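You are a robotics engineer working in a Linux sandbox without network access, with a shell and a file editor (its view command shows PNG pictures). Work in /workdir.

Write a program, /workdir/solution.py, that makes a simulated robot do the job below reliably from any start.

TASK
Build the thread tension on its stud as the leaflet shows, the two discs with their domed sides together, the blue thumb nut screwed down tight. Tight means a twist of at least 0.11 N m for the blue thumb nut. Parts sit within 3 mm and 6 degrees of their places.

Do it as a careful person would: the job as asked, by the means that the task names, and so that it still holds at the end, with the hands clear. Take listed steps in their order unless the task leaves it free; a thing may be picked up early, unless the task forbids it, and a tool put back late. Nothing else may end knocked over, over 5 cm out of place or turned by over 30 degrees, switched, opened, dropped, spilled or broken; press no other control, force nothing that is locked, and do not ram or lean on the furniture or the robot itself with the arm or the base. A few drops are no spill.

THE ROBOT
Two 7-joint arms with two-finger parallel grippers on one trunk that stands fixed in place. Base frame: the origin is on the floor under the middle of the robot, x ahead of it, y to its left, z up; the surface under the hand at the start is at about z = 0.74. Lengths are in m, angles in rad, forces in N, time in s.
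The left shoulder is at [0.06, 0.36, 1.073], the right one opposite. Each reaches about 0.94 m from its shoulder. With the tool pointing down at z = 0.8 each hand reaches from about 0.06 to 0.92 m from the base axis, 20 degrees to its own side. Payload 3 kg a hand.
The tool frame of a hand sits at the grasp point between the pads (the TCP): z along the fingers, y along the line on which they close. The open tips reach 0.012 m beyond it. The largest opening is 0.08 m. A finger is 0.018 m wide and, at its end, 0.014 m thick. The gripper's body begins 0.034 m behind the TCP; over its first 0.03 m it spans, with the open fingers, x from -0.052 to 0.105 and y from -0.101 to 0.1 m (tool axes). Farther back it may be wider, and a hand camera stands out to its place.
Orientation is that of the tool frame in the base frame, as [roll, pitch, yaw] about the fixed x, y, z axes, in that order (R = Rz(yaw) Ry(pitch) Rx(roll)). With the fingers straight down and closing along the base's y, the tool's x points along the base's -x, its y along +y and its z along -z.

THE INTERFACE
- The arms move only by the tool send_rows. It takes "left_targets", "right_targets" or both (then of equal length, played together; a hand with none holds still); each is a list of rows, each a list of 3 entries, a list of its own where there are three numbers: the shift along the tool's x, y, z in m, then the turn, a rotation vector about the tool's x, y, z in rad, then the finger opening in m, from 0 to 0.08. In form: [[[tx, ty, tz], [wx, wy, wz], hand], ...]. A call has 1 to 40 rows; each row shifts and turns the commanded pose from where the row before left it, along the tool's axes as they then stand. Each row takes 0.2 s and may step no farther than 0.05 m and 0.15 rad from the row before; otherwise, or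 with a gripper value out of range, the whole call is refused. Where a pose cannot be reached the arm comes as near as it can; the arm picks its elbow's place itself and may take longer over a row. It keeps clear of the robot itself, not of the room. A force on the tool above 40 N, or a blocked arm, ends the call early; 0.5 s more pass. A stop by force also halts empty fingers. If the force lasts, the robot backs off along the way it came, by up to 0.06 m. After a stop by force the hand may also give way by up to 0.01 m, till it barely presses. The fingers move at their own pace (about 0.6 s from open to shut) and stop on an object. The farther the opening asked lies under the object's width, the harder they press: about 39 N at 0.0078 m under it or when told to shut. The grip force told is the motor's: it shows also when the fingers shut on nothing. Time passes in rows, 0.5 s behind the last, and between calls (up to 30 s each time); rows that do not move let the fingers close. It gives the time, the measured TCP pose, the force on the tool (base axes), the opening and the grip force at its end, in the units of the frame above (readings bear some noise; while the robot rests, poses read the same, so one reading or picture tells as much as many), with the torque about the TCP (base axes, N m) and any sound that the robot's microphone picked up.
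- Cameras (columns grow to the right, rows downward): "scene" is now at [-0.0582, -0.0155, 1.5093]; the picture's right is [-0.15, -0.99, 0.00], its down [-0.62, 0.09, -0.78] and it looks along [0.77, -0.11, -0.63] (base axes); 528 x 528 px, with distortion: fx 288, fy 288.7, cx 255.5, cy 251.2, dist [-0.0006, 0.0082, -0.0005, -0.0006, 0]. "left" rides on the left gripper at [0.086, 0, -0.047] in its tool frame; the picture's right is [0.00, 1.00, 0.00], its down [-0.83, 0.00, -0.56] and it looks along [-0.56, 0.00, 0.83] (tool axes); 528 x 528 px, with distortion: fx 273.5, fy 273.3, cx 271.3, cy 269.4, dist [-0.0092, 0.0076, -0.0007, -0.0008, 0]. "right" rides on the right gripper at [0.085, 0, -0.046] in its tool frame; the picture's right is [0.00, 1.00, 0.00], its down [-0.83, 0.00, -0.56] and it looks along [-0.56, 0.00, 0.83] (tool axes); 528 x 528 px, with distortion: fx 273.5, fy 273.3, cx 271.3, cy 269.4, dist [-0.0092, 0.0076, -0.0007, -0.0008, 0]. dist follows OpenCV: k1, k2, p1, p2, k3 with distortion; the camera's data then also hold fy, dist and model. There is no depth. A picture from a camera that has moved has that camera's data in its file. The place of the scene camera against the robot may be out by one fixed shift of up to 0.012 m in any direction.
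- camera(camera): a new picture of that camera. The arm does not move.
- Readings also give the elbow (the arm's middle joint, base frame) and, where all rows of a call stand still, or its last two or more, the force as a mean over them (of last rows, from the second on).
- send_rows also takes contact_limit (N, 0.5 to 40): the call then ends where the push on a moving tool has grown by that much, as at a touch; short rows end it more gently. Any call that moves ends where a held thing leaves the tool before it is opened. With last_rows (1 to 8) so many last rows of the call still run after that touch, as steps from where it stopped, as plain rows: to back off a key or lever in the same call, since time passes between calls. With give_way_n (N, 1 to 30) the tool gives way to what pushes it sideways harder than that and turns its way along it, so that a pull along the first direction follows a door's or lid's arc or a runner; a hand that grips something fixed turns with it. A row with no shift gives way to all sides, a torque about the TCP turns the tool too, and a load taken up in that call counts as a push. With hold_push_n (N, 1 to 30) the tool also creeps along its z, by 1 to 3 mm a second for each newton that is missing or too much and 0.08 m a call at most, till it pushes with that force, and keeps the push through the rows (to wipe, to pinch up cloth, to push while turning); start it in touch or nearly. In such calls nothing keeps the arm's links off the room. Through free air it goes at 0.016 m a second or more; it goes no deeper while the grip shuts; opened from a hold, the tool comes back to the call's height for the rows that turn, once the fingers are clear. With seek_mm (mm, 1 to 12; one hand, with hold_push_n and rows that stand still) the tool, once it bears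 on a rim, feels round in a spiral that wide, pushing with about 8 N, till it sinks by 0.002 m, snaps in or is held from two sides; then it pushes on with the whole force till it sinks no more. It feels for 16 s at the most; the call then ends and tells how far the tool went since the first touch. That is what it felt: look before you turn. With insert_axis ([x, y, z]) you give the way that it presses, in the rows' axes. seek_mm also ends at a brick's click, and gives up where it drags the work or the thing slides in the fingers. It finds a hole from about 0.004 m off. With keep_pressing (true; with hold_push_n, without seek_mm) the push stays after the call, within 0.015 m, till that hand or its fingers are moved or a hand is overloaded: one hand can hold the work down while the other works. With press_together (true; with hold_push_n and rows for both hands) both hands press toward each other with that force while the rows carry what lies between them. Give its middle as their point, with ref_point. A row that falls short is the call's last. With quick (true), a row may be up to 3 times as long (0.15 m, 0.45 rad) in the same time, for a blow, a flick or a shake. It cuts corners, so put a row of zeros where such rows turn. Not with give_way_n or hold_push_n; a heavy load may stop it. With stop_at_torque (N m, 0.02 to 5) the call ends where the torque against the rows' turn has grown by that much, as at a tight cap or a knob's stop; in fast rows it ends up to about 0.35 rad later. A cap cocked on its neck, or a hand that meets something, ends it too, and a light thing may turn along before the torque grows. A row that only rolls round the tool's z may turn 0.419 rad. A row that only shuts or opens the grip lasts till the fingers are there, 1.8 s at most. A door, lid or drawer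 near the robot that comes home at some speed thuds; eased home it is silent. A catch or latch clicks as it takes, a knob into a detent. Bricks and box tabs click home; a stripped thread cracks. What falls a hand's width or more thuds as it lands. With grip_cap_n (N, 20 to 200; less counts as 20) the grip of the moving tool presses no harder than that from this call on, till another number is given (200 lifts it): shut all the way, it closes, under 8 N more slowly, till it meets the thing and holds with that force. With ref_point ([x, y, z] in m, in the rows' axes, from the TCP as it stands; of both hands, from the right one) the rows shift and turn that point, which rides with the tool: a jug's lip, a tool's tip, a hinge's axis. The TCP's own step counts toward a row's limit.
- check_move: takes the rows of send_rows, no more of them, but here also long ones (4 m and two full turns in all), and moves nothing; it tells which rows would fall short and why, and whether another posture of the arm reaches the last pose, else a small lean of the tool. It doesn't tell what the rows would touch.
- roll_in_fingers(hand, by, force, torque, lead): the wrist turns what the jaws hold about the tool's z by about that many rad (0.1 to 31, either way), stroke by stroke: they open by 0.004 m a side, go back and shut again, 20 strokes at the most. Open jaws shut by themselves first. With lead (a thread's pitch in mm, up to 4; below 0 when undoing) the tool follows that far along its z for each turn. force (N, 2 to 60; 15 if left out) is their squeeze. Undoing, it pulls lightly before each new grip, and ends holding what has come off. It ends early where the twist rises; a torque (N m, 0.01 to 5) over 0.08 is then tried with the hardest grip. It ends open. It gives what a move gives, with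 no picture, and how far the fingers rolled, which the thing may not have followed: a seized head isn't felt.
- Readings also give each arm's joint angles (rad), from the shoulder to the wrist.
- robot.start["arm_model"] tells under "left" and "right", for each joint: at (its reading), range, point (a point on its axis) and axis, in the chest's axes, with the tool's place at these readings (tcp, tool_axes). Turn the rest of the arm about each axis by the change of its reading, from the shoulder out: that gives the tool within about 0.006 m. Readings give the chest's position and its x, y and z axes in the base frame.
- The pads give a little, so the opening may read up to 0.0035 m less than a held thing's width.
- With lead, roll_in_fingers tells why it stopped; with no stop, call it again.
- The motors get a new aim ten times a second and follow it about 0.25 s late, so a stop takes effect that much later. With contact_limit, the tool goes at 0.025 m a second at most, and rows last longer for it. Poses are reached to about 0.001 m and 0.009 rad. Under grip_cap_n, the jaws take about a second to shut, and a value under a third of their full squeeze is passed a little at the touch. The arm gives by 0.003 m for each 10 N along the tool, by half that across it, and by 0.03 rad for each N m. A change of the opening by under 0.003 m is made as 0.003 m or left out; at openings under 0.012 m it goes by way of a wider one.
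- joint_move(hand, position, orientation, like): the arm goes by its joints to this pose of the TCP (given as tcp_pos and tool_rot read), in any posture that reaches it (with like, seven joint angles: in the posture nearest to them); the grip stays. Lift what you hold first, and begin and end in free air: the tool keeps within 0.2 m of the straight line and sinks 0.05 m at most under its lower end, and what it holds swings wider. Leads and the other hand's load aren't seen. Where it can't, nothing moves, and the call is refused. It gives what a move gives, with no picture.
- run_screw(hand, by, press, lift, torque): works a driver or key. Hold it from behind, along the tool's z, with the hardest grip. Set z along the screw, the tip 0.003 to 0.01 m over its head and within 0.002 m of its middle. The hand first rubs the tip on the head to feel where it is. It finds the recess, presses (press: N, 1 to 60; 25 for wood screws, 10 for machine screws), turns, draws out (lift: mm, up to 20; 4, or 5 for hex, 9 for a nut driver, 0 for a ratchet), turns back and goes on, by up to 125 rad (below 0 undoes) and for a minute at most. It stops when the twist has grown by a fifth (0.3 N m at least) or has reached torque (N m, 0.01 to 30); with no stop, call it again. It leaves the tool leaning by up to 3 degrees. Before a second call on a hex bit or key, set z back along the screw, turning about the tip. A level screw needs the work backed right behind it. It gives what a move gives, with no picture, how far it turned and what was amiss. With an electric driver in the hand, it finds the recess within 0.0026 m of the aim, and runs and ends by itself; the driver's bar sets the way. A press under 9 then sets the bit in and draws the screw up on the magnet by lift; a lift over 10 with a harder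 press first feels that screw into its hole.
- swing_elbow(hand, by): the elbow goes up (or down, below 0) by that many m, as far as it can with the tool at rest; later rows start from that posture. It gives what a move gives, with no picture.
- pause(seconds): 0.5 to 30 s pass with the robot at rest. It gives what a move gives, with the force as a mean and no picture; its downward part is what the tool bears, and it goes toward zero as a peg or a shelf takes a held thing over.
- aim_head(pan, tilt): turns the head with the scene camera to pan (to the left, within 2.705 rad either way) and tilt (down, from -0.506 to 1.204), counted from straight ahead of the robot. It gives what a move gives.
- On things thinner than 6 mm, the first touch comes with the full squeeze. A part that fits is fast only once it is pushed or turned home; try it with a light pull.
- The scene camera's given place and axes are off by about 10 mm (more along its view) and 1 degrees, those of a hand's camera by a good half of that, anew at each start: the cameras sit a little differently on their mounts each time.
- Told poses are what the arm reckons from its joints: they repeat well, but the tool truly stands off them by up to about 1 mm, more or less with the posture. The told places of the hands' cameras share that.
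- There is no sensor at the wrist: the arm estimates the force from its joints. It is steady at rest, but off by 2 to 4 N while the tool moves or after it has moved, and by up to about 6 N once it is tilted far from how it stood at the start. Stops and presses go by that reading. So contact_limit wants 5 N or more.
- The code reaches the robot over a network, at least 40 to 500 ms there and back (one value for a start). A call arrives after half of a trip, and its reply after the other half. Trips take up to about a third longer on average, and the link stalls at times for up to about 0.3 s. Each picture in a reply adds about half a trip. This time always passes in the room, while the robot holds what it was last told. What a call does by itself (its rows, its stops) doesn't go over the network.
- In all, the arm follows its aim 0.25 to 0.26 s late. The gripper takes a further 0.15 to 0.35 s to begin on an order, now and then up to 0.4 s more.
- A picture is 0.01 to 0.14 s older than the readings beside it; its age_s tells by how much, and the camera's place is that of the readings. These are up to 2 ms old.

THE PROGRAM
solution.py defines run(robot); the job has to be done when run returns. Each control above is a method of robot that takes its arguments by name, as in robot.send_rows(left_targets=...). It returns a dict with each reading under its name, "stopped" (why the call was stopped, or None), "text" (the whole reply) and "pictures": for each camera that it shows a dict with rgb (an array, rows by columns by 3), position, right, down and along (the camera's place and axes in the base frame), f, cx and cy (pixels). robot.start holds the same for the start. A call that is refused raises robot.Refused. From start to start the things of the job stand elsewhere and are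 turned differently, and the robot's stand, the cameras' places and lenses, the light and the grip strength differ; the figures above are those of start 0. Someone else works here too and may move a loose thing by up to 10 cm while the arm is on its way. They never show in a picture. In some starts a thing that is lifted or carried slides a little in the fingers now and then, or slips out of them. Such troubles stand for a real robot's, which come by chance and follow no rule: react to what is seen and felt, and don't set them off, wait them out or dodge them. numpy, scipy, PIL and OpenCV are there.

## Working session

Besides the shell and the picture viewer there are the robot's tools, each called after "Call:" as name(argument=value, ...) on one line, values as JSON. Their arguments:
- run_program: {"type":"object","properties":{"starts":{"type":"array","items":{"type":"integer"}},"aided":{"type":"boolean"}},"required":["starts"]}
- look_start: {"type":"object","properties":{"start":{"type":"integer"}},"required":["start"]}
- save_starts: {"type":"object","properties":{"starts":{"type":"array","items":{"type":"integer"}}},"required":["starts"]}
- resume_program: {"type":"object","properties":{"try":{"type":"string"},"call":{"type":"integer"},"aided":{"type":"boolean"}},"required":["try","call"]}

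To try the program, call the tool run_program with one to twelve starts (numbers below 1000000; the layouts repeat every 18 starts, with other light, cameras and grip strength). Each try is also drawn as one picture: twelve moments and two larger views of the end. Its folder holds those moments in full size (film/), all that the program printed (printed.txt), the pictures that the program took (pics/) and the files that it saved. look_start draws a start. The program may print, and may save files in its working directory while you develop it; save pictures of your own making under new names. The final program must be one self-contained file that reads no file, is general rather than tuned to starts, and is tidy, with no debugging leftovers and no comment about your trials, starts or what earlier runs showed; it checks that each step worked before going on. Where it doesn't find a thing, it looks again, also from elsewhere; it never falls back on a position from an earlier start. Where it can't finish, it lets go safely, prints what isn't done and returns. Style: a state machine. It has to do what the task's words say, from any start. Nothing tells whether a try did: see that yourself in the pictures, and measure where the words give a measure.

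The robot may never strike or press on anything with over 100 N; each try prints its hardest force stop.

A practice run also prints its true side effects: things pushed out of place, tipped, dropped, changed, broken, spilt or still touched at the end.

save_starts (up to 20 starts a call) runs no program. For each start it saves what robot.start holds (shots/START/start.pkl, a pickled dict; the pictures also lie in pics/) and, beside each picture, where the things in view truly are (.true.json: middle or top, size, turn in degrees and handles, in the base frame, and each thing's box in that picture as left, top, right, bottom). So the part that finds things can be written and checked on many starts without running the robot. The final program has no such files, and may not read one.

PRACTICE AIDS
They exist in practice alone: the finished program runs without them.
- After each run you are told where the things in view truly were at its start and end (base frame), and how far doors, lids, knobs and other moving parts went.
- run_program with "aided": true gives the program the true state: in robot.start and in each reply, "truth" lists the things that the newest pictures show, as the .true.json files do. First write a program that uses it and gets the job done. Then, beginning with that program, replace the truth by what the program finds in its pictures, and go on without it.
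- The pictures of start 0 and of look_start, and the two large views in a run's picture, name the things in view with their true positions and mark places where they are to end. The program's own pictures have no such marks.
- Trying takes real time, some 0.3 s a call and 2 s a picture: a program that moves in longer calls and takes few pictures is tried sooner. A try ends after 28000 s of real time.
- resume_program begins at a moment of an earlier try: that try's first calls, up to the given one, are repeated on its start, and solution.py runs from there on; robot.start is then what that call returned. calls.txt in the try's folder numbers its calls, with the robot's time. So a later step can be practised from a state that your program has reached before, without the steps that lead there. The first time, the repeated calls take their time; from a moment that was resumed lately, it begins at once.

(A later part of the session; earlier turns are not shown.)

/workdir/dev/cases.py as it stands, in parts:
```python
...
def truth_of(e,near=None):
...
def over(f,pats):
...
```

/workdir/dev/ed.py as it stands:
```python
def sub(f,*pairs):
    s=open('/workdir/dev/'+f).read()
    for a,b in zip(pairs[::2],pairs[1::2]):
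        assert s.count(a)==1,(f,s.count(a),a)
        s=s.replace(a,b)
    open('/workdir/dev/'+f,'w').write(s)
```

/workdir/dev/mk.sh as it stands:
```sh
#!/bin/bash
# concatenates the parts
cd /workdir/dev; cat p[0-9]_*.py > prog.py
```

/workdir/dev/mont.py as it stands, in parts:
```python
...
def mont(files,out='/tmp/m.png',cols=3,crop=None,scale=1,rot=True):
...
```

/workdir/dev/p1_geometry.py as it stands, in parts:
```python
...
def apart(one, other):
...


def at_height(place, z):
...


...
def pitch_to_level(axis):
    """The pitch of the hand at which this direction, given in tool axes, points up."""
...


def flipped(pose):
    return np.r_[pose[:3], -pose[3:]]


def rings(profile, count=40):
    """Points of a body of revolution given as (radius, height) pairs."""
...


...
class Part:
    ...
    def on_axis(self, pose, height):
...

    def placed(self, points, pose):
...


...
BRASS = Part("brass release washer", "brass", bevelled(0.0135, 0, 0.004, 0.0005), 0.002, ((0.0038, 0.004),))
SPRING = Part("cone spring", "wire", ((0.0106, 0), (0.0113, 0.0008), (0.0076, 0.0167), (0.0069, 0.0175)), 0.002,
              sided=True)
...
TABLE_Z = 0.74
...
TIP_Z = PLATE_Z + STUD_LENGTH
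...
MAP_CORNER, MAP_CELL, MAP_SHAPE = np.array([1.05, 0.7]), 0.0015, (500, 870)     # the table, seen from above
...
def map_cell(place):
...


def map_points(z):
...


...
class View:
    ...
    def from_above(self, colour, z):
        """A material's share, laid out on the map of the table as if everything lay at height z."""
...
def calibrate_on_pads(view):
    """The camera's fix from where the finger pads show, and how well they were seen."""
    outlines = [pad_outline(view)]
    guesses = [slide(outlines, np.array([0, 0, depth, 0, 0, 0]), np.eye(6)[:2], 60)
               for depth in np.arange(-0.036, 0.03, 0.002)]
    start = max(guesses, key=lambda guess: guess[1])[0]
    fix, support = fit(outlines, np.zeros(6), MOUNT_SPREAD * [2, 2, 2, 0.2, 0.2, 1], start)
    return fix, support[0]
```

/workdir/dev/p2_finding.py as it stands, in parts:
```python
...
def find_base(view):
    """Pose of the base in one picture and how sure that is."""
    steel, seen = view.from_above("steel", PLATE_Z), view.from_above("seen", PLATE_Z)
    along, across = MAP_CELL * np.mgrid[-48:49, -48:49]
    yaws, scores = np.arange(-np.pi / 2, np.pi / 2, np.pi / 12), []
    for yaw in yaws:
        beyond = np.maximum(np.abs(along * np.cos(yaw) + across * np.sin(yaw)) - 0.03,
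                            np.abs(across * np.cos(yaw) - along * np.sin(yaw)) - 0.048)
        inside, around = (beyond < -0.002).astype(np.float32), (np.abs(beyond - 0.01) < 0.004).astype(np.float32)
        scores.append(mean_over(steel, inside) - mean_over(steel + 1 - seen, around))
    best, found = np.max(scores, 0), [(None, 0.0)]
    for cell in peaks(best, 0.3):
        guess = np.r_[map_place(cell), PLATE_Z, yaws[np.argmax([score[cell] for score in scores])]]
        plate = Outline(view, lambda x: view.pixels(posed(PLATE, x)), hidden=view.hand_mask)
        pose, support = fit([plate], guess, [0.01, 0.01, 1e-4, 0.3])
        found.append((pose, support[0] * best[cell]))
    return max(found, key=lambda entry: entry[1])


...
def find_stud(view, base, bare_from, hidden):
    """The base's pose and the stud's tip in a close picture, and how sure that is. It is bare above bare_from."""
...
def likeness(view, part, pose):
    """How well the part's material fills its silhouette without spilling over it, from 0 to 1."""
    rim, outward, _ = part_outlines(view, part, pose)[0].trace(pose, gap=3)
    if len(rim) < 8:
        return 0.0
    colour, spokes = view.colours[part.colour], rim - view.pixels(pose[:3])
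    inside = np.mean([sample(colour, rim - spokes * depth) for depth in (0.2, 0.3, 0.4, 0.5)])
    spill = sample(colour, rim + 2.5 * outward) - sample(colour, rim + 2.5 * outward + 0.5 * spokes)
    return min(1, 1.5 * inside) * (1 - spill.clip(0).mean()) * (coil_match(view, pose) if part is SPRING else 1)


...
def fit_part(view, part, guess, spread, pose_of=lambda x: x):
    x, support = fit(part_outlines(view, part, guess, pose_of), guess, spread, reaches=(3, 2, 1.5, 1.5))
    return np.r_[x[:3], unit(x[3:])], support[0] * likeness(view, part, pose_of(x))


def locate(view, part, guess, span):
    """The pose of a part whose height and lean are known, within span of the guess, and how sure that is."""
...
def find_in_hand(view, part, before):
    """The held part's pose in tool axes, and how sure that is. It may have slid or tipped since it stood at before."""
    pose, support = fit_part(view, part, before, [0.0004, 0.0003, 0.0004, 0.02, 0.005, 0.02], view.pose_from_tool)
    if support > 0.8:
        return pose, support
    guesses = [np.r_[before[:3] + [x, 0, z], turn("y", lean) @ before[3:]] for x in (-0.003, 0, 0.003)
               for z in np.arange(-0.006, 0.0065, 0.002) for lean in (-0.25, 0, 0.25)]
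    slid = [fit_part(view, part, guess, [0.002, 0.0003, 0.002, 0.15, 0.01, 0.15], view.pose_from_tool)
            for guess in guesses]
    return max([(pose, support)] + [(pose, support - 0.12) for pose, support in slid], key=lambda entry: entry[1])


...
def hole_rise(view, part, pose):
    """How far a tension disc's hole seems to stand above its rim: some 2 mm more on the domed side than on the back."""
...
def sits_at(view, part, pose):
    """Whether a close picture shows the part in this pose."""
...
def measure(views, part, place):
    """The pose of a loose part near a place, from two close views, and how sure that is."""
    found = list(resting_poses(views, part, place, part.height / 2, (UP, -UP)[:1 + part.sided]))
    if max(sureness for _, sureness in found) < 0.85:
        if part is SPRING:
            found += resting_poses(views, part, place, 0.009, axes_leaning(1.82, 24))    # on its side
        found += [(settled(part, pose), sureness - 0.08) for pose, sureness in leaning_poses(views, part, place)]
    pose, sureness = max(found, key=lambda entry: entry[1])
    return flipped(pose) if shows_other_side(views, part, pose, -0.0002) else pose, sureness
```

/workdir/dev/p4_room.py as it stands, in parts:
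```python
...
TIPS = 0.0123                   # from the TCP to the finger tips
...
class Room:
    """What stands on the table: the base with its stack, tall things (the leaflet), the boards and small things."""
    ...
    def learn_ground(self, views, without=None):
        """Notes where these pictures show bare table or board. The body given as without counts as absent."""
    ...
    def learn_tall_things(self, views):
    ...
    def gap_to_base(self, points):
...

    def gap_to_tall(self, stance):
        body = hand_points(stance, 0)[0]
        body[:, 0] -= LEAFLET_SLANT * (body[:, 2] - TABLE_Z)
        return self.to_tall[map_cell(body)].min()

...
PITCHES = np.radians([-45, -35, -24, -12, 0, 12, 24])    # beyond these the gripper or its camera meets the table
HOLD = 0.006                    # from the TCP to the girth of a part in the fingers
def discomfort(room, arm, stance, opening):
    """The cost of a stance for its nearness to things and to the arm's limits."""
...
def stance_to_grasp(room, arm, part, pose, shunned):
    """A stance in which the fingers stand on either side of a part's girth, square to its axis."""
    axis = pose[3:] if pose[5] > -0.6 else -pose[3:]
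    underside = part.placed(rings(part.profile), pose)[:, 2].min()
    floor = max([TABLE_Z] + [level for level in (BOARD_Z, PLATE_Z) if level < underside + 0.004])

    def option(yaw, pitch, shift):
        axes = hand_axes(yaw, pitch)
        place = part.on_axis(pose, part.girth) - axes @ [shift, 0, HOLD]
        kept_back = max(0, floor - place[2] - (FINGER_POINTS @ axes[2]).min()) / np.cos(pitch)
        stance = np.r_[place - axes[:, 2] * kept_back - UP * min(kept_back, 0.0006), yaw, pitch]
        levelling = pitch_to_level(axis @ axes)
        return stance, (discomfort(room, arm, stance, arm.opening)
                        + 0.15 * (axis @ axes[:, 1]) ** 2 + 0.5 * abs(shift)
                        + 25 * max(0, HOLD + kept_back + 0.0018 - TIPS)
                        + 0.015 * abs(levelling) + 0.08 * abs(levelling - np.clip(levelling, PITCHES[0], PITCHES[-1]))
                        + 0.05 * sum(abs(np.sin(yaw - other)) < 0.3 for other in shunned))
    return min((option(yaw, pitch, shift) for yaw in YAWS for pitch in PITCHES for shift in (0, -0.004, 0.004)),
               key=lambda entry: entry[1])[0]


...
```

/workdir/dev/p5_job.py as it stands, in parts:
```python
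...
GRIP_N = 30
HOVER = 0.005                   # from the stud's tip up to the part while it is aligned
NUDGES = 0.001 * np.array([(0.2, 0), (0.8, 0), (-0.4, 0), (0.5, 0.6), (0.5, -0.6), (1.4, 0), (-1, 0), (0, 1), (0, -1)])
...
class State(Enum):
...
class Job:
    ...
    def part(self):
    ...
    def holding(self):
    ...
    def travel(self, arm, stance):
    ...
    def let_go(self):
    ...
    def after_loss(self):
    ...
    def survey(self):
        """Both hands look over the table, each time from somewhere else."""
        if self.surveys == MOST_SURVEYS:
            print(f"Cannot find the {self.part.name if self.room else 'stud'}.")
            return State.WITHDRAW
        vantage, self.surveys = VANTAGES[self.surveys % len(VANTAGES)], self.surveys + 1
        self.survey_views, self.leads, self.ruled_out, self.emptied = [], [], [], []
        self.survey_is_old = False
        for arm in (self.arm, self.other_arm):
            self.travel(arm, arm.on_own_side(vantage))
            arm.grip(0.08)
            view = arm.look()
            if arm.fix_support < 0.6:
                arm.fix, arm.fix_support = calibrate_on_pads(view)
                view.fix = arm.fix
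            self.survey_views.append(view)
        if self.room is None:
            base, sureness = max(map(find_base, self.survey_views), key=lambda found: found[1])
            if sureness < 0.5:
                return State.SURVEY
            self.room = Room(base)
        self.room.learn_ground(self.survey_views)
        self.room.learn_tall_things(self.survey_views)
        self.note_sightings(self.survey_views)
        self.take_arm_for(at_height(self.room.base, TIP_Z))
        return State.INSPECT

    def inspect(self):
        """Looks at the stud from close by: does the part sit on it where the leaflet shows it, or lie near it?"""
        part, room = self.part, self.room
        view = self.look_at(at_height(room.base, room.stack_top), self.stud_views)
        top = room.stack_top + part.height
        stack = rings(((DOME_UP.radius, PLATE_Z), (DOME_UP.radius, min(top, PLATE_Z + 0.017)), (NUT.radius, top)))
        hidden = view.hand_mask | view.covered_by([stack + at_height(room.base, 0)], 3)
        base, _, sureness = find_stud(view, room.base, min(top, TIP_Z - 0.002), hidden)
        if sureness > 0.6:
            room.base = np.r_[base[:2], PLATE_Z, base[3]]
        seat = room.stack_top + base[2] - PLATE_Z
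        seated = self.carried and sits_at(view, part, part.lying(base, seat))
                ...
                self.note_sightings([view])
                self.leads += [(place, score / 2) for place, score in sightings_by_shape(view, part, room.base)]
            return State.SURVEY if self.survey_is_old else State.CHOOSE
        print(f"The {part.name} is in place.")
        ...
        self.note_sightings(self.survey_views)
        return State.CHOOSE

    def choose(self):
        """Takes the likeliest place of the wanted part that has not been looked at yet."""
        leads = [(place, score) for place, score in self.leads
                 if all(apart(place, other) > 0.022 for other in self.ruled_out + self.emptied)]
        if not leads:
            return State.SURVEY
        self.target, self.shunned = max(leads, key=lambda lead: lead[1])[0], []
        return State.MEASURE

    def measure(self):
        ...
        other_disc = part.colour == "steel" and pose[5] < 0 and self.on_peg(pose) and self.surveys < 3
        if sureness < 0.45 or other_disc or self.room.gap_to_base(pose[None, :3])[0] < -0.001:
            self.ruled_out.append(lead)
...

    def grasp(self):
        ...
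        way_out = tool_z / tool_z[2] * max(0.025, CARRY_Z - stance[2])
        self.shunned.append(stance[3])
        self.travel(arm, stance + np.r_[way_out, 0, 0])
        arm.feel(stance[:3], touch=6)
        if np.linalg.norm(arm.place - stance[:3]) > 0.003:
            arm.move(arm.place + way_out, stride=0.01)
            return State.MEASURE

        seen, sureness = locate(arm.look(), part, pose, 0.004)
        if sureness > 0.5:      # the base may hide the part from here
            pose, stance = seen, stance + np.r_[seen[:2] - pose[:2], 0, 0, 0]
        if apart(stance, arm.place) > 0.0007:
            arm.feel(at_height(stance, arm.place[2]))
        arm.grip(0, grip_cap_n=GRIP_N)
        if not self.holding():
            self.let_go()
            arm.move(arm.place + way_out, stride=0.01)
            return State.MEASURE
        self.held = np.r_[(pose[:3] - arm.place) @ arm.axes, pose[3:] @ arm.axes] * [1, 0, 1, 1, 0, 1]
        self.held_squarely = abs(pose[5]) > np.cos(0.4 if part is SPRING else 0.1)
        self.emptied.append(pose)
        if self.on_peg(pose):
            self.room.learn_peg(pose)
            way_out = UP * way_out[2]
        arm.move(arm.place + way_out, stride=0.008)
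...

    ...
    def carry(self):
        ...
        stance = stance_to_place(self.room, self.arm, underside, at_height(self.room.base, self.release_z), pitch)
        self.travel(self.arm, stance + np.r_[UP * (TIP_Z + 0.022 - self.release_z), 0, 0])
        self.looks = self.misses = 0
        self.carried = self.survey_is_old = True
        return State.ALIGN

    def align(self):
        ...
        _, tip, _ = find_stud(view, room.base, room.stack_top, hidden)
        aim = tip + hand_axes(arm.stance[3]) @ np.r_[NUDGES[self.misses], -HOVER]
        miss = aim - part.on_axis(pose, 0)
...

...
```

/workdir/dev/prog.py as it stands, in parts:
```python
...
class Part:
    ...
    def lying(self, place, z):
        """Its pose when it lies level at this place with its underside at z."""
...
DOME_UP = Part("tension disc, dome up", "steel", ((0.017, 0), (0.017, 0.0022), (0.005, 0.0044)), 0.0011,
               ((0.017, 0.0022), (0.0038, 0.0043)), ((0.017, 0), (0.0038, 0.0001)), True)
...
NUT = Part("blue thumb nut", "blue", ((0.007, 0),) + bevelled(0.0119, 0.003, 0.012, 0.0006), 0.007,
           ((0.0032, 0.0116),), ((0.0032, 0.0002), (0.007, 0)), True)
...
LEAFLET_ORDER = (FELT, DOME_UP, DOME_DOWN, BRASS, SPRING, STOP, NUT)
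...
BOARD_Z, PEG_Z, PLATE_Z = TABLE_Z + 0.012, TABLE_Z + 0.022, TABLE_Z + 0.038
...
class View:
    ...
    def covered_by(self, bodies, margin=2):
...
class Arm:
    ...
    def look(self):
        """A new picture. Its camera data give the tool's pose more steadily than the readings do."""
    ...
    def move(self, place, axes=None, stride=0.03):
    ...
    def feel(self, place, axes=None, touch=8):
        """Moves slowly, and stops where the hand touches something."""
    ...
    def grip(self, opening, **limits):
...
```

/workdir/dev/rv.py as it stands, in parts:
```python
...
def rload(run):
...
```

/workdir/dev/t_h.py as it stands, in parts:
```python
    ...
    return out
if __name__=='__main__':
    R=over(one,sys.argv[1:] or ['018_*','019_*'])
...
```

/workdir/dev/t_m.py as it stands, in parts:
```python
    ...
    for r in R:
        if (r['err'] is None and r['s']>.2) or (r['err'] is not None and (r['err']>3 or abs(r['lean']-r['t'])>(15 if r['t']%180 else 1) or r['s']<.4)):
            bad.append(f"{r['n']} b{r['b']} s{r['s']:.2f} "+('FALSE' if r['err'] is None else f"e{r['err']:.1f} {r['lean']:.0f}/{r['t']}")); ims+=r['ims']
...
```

View /tmp/m.png

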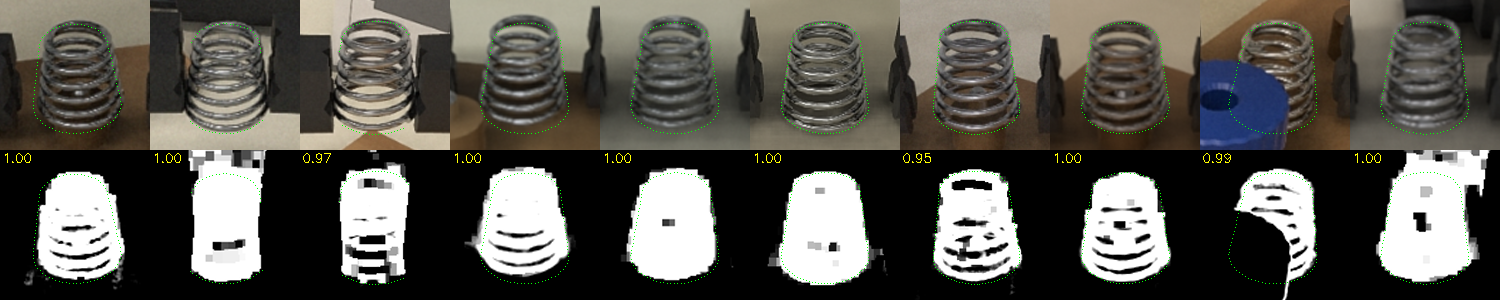

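```bash
cd /workdir/dev; python3 - <<'E'
from ed import sub
sub('p1_geometry.py',"((0.0106, 0), (0.0113, 0.0008), (0.0076, 0.0167), (0.0069, 0.0175))","((0.0103, 0.0006), (0.011, 0.0014), (0.0076, 0.0169), (0.0069, 0.0177))")
sub('p2_finding.py',
"""    if len(rim) < 8:
        return 0.0
""","""    if len(rim) < 8:
        return 0.0
    if part.colour == "steel" and np.linalg.norm(pose[:3] - view.tcp) < 0.025:     # there it mirrors the dark hand
        return 1.0
""",
"support[0] * likeness(view, part, pose_of(x))","(support[0] + support.mean()) / 2 * likeness(view, part, pose_of(x))",
"""    pose, support = fit_part(view, part, before, [0.0004, 0.0003, 0.0004, 0.02, 0.005, 0.02], view.pose_from_tool)
    if support > 0.8:
        return pose, support
""","""    unmoved = fit_part(view, part, before, [0.0004, 0.0003, 0.0004, 0.02, 0.005, 0.02], view.pose_from_tool)
    if unmoved[1] > 0.9:
        return unmoved
""",
"max([(pose, support)] + [(pose, support - 0.12) for pose, support in slid], key=lambda entry: entry[1])",
"surest([unmoved] + [(pose, sureness - 0.12) for pose, sureness in slid])",
"pose, sureness = max(found, key=lambda entry: entry[1])","pose, sureness = surest(found)",
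"    return max(found, key=lambda entry: entry[1])","    return surest(found)",
"    if max(sureness for _, sureness in found) < 0.85:","    if surest(found)[1] < 0.85:")
sub('p1_geometry.py',"def flipped(pose):","""def surest(findings):
    return max(findings, key=lambda finding: finding[1])


def flipped(pose):""","max(guesses, key=lambda guess: guess[1])[0]","surest(guesses)[0]")
sub('p4_room.py',
"""    def gap_to_tall(self, stance):""","""    def could_hold_loose(self, part, pose):
        \"\"\"False for a pose on the stud, inside the base, or among the pictures of the leaflet.\"\"\"
        inside = np.mean(self.gap_to_base(part.placed(rings(part.profile), pose)) < -0.002)
        return apart(pose, self.base) > 0.008 and inside < 0.25 and self.to_tall[map_cell(pose)] > -0.012

    def gap_to_tall(self, stance):""",
"""    \"\"\"A stance in which the fingers stand on either side of a part's girth, square to its axis.\"\"\"""",
"""    \"\"\"A stance in which the fingers stand on either side of a part's girth, square to its axis.

    Where there is no room for that, a spring that lies on its side is taken by its ends.
    \"\"\"""",
"""        place = part.on_axis(pose, part.girth) - axes @ [shift, 0, HOLD]
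""","""        girth = (part.on_axis(pose, part.girth) - pose[:3]) @ axes
        place = pose[:3] + axes @ [girth[0] - shift, 0, girth[2] - HOLD]
""",
"""        levelling = pitch_to_level(axis @ axes)
        return stance, (discomfort(room, arm, stance, arm.opening)
                        + 0.15 * (axis @ axes[:, 1]) ** 2 + 0.5 * abs(shift)
                        + 25 * max(0, HOLD + kept_back + 0.0018 - TIPS)
                        + 0.015 * abs(levelling) + 0.08 * abs(levelling - np.clip(levelling, PITCHES[0], PITCHES[-1]))
""","""        levelling, askew = pitch_to_level(axis @ axes), 0.15 * (axis @ axes[:, 1]) ** 2
        awkwardness = askew + 0.015 * abs(levelling) + 0.08 * abs(levelling - np.clip(levelling, *PITCHES[[0, -1]]))
        if part is SPRING:
            awkwardness = min(awkwardness, 0.24 - askew + 0.015 * abs(pitch))
        return stance, (discomfort(room, arm, stance, arm.opening) + awkwardness + 0.5 * abs(shift)
                        + 25 * max(0, HOLD + kept_back + 0.0018 - TIPS)
""")
sub('p5_job.py',
"max(map(find_base, self.survey_views), key=lambda found: found[1])","surest(map(find_base, self.survey_views))",
"[(place, score / 2) for place, score in sightings_by_shape","[(place, 0.8 * score) for place, score in sightings_by_shape",
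"            return State.SURVEY if self.survey_is_old else State.CHOOSE","            return State.CHOOSE",
"""        leads = [(place, score) for place, score in self.leads
                 if all(apart(place, other) > 0.022 for other in self.ruled_out + self.emptied)]
        if not leads:
            return State.SURVEY
        self.target, self.shunned = max(leads, key=lambda lead: lead[1])[0], []
""","""        leads = [(place, score) for place, score in self.leads if self.room.to_tall[map_cell(place)] > -0.02
                 and all(apart(place, other) > 0.02 for other in self.ruled_out + self.emptied)]
        if not leads or self.survey_is_old:
            return State.SURVEY
        self.target, self.shunned = surest(leads)[0], []
""",
"        if sureness < 0.45 or other_disc or self.room.gap_to_base(pose[None, :3])[0] < -0.001:",
"        if sureness < (0.3 if part is SPRING else 0.4) or other_disc or not self.room.could_hold_loose(part, pose):",
"""        self.shunned.append(stance[3])
        self.travel(arm, stance + np.r_[way_out, 0, 0])
        arm.feel(stance[:3], touch=6)
        if np.linalg.norm(arm.place - stance[:3]) > 0.003:
            arm.move(arm.place + way_out, stride=0.01)
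            return State.MEASURE

        seen, sureness = locate(arm.look(), part, pose, 0.004)
        if sureness > 0.5:      # the base may hide the part from here
            pose, stance = seen, stance + np.r_[seen[:2] - pose[:2], 0, 0, 0]
        if apart(stance, arm.place) > 0.0007:
            arm.feel(at_height(stance, arm.place[2]))
        arm.grip(0, grip_cap_n=GRIP_N)
        if not self.holding():
            self.let_go()
            arm.move(arm.place + way_out, stride=0.01)
            return State.MEASURE
        self.held = np.r_[(pose[:3] - arm.place) @ arm.axes, pose[3:] @ arm.axes] * [1, 0, 1, 1, 0, 1]
        self.held_squarely = abs(pose[5]) > np.cos(0.4 if part is SPRING else 0.1)
        self.emptied.append(pose)
""","""        self.travel(arm, stance + np.r_[way_out, 0, 0])
        arm.feel(stance[:3], touch=6)
        if np.linalg.norm(arm.place - stance[:3]) < 0.0026:
            seen, sureness = locate(arm.look(), part, pose, 0.004)
            if sureness > 0.5:      # the base may hide the part from here
                pose, stance = seen, stance + np.r_[seen[:2] - pose[:2], 0, 0, 0]
            if apart(stance, arm.place) > 0.0007:
                arm.feel(at_height(stance, arm.place[2]))
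            arm.grip(0, grip_cap_n=GRIP_N)
        if not self.holding():
            self.shunned.append(stance[3])
            self.let_go()
            arm.move(arm.place + way_out, stride=0.01)
            return State.MEASURE

        self.held = np.r_[(pose[:3] - arm.place) @ arm.axes, pose[3:] @ arm.axes]
        self.held_squarely = abs(pose[5]) > np.cos(0.4 if part is SPRING else 0.1)
        self.surveys, self.survey_is_old = 0, True
        self.emptied.append(pose)
""",
"""        if not self.holding():
            return self.after_loss()
        view = arm.look()
        self.held, _ = find_in_hand(view, part, self.held)
        if shows_other_side""","""        if not self.holding():
            print(f"The {part.name} has not come up with the hand.")
            self.let_go()
            return State.MEASURE
        if abs(self.held[4]) > 0.7:     # held by its ends
            return State.LAY_DOWN
        view = arm.look()
        self.held, sureness = find_in_hand(view, part, self.held * [1, 0, 1, 1, 0, 1])
        self.held_squarely &= sureness > 0.25
        if shows_other_side""",
"UP * (TIP_Z + 0.022 - self.release_z)","UP * (TIP_Z + 0.012 - self.release_z)",
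"        self.carried = self.survey_is_old = True\n","        self.carried = True\n")
E
./mk.sh; OMP_NUM_THREADS=1 python3 t_h.py | grep -v "^meas" | cut -c1-1300; cat > t_map2.py <<'E'
from cases import *
def one(r):
    L=rload(r); room=Room(L[3]['base']); sv=[V(e) for e in L[:2]]; room.learn_ground(sv); room.learn_tall_things(sv)
    im=np.zeros(MAP_SHAPE+(3,),np.uint8)
    for k,v in enumerate(sv):
        m=v.from_above('seen',TABLE_Z)>.5; o=cv2.remap(v.rgb,v.map_pixels[TABLE_Z],None,cv2.INTER_LINEAR); y=map_points(0)[...,1]*(1 if L[k]['h']=='left' else -1)
        m&=(y>0)|(im.sum(2)==0); im[m]=o[m]
    cv2.drawContours(im,cv2.findContours(room.tall.astype(np.uint8),cv2.RETR_LIST,cv2.CHAIN_APPROX_SIMPLE)[0],-1,(255,0,0),3); cv2.putText(im,r,(5,490),0,1.2,(255,255,0),2)
    return [cv2.resize(im,(390,224),interpolation=cv2.INTER_AREA)]
if __name__=='__main__': mont(over(one,sys.argv[1:]),cols=4,rot=False)
E
OMP_NUM_THREADS=1 python3 t_map2.py '019_*'
```

```text
final 0 15 s [0.76 0.79 0.86] mean [ 0.3  0.1 -0.7] p90 [0.9 1.  1. ]
final 1 26 s [0.63 0.72 0.83] mean [-0.2  0.3 -0.6] p90 [1.1 0.9 1.1]
final 2 22 s [0.6  0.87 0.91] mean [ 0.2 -0.1 -0.9] p90 [1.  0.6 1.5]
final 3 17 s [0.81 0.86 0.9 ] mean [ 0.1  0.1 -0.4] p90 [1.2 1.  0.9]
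final 4 25 s [0.26 0.45 0.58] mean [-0.6  0.2  0.4] p90 [4.5 0.7 1.3]
final 5 17 s [0.08 0.67 0.91] mean [-0.4  0.2 -0.4] p90 [1.5 1.3 0.9]
final 6 14 s [0.89 0.9  0.99] mean [-0.1 -0.  -0.5] p90 [0.9 1.4 1. ]
hand 0 41 s [0.68 0.73 0.83] mean [-0.2  0.  -0.6] p90 [1.5 0.8 1.3]
hand 1 52 s [0.6  0.82 0.9 ] mean [-0.1  0.1 -0.3] p90 [0.8 1.  1.1]
hand 2 52 s [0.71 0.84 0.93] mean [ 0.   0.1 -0.6] p90 [0.9 1.2 1.5]
hand 3 41 s [0.75 0.8  0.93] mean [-0.2  0.1 -0.5] p90 [1.  1.  1.2]
hand 4 48 s [0.   0.15 0.56] mean [-0.2  0.1  0.1] p90 [5.8 1.  4.1]
hand 5 37 s [0.7  0.79 0.97] mean [-0.  -0.  -0.3] p90 [1.  0.9 1.1]
hand 6 30 s [0.84 0.91 0.95] mean [-0.2 -0.3 -0.6] p90 [1.3 1.  0.9]
18_10.v53 hand4 s0.39 [-2. -0.  1.] 1 | 18_11.v51 hand4 s0.41 [-9.  0.  5.] -0 | 18_11.v52 hand4 s0.42 [-8.  0.  9.] 17 | 18_11.v53 hand4 s0.35 [-14.  -0.  11.] -6 | 18_11.v69 hand4 s0.63 [ 4. -0. -4.] 11 | 18_11.v70 hand4 s0.42 [ 1. -0. -1.] 2 | 18_12.v62 final4 s0.51 [-4.  1.  1.] 0 | 18_12.v63 hand4 s0.69 [-3.  1.  1.] -1 | 18_12.v64 hand4 s0.47 [-5.  0.  2.] -1 | 19_54.v22 hand1 s0.60 [-3.  1. -0.] -2 | 19_54.v40 hand2 s0.71 [ 0.  0. -3.] 138 | 19_54.v58 final4 s0.45 [-4. -0.  1.] 0 | 19_54.v65 final4 s0.58 [-4. -0.  1.] 0 | 19_54.v77 final4 s0.51 [-4.  0.  1.] 0 | 19_54.v88 final4 s0.46 [-4.  0.  1.] 0 | 19_54.v99 final4 s0.47 [-4. -0.  1.] 0 | 19_54.v106 hand4 s0.77 [ 0. -0. -1.] 8 | 19_54.v122 final5 s0.08 [-3. -1.  1.] 0 | 19_55.v43 hand2 s0.88 [-4. -0.  2.] 3 | 19_55.v66 hand4 s0.45 [ 3.  0. -1.] -1 | 19_55.v73 hand4 s0.13 [ 1.  1. -2.] -80 | 19_55.v74 hand4 s0.15 [-3.  3.  2.] -112 | 19_55.v75 hand4 s0.12 [-3.  3.  1.] -112 | 19_55.v88 hand4 s0.00 [-3.  0.  4.] -73 | 19_55.v89 hand4 s0.00 [-4.  0.  2.] -90 | 19_55.v90 hand4 s0.05 [-1. -0.  8.] -91 | 19_55.v94 hand4 s0.54 [-4.  0.  2.]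 8 | 19_55.v98 hand4 s0.40 [-5.  1.  7.] 7 | 19_55.v99 hand4 s0.49 [-3.  0.  1.] -0 | 19_55.v100 hand4 s0.39 [-3. -0.  1.] 0 | 19_57.v85 hand4 s0.41 [ 1.  1. -1.] 4 | 19_59.v75 final4 s0.57
```

View /tmp/m.png

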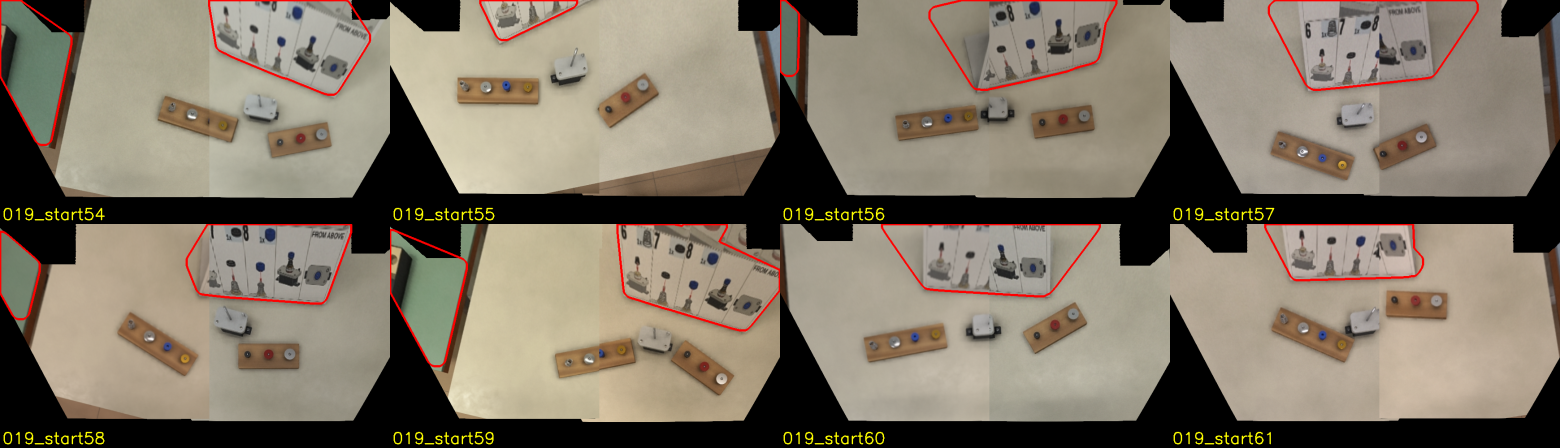

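```bash
cd /workdir/dev; python3 - <<'E'
from ed import sub
sub('p2_finding.py',
"    return surest([unmoved] + [(pose, sureness - 0.12) for pose, sureness in slid])",
"    doubt = 0.5 if part is SPRING else 0.87     # among the spring's coils, a wrong outline finds edges too\n    return surest([unmoved] + [(pose, sureness * doubt) for pose, sureness in slid])")
sub('p5_job.py',
"            if sureness > 0.5:      # the base may hide the part from here",
"            if sureness > 0.55 and part is not SPRING:      # the spring is measured better from above",
"np.r_[NUDGES[self.misses], -HOVER]","np.r_[NUDGES[self.misses] * (3 if part is SPRING else 1), -HOVER]",
"self.held_squarely &= sureness > 0.25","self.held_squarely &= sureness > 0.17")
E
./mk.sh; sed -i "s/r\['s'\]>.2/r['s']>.3/" t_m.py; OMP_NUM_THREADS=1 python3 t_m.py 4; cat > t_sit.py <<'E'
from cases import *
import collections
def one(r):
    L=rload(r); out=[]
    for i,e in enumerate(L):
        if e['state']!='INSPECT': continue
        b=e['built']; part=LEAFLET_ORDER[b]; v=V(e); c,t=truth_of(e,at_height(e['base'],.8))
        st=PLATE_Z+sum(p.height for p in LEAFLET_ORDER[:b]); top=st+part.height
        present=c is not None and apart(c,e['base'])<.005 and c[2]>st
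        stack = rings(((DOME_UP.radius, PLATE_Z), (DOME_UP.radius, min(top, PLATE_Z + 0.017)), (NUT.radius, top)))
        base,_,s=find_stud(v,e['base'],min(top,TIP_Z-.002),v.hand_mask|v.covered_by([stack+at_height(e['base'],0)],3))
        z=st+(.006 if b==6 and present and c[2]>.825 else 0)
        seen,s=locate(v,part,part.lying(base,z+base[2]-PLATE_Z),.006)
        out.append((b,present,s,apart(seen,base)*1e3,sits_at(v,part,part.lying(base,z+base[2]-PLATE_Z)),f'{r}.v{i}',hole_rise(v,part,seen)*1e3 if b in(1,2) else 0))
    return out
if __name__=='__main__':
    R=over(one,sys.argv[1:] or ['018_*','019_*'])
    for b in range(7):
        P=np.array([(r[2],r[3],r[6]) for r in R if r[0]==b and r[1]]); A=[r for r in R if r[0]==b and not r[1]]
        print(b,len(P),'s',P[:,0].min().round(2),np.median(P[:,0]).round(2),'off',P[:,1].max().round(1),'rise',P[:,2].min().round(1),P[:,2].max().round(1),'absent',len(A),[(round(float(r[2]),2),round(float(r[3]),1)) for r in A if r[2]>.25])
    print([r for r in R if r[1]!=r[4]])
E
OMP_NUM_THREADS=1 python3 t_sit.py
```

```text
019_54.v82 b4 s0.40 e1.8 104/104 | 019_55.v63 b4 s0.43 e3.4 0/16 | 019_59.v113 b4 s0.45 FALSE | 019_59.v115 b4 s0.39 FALSE | 019_59.v117 b4 s0.46 FALSE
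4 41 s [0.396 0.471 0.7  ] err [0.9 1.7 3.4] false 20 0.46 t 4.7
0 12 s 0.82 0.86 off 0.9 rise 0.0 0.0 absent 12 []
1 12 s 0.57 0.69 off 0.6 rise 1.5 2.9 absent 10 []
2 11 s 0.54 0.62 off 0.6 rise -0.6 0.0 absent 13 [(0.4, 4.0), (0.42, 2.6), (0.36, 4.4), (0.47, 2.9), (0.34, 7.3), (0.66, 0.3), (0.3, 4.9), (0.45, 5.7), (0.39, 4.2), (0.39, 3.9), (0.43, 3.9), (0.41, 6.5)]
3 12 s 0.81 0.85 off 0.7 rise 0.0 0.0 absent 0 []
4 10 s 0.56 0.76 off 1.7 rise 0.0 0.0 absent 17 []
5 10 s 0.75 0.82 off 0.9 rise 0.0 0.0 absent 7 [(0.32, 7.5), (0.28, 8.5)]
6 18 s 0.88 0.94 off 0.8 rise 0.0 0.0 absent 12 []
[(2, False, np.float64(0.65897423876147), np.float64(0.3385509722183182), True, '019_start55.v45', np.float64(-0.7999999999999995)), (2, np.True_, np.float64(0.5419107141549759), np.float64(0.35020418228103395), np.False_, '019_start58.v53', np.float64(-0.3999999999999993))]
```

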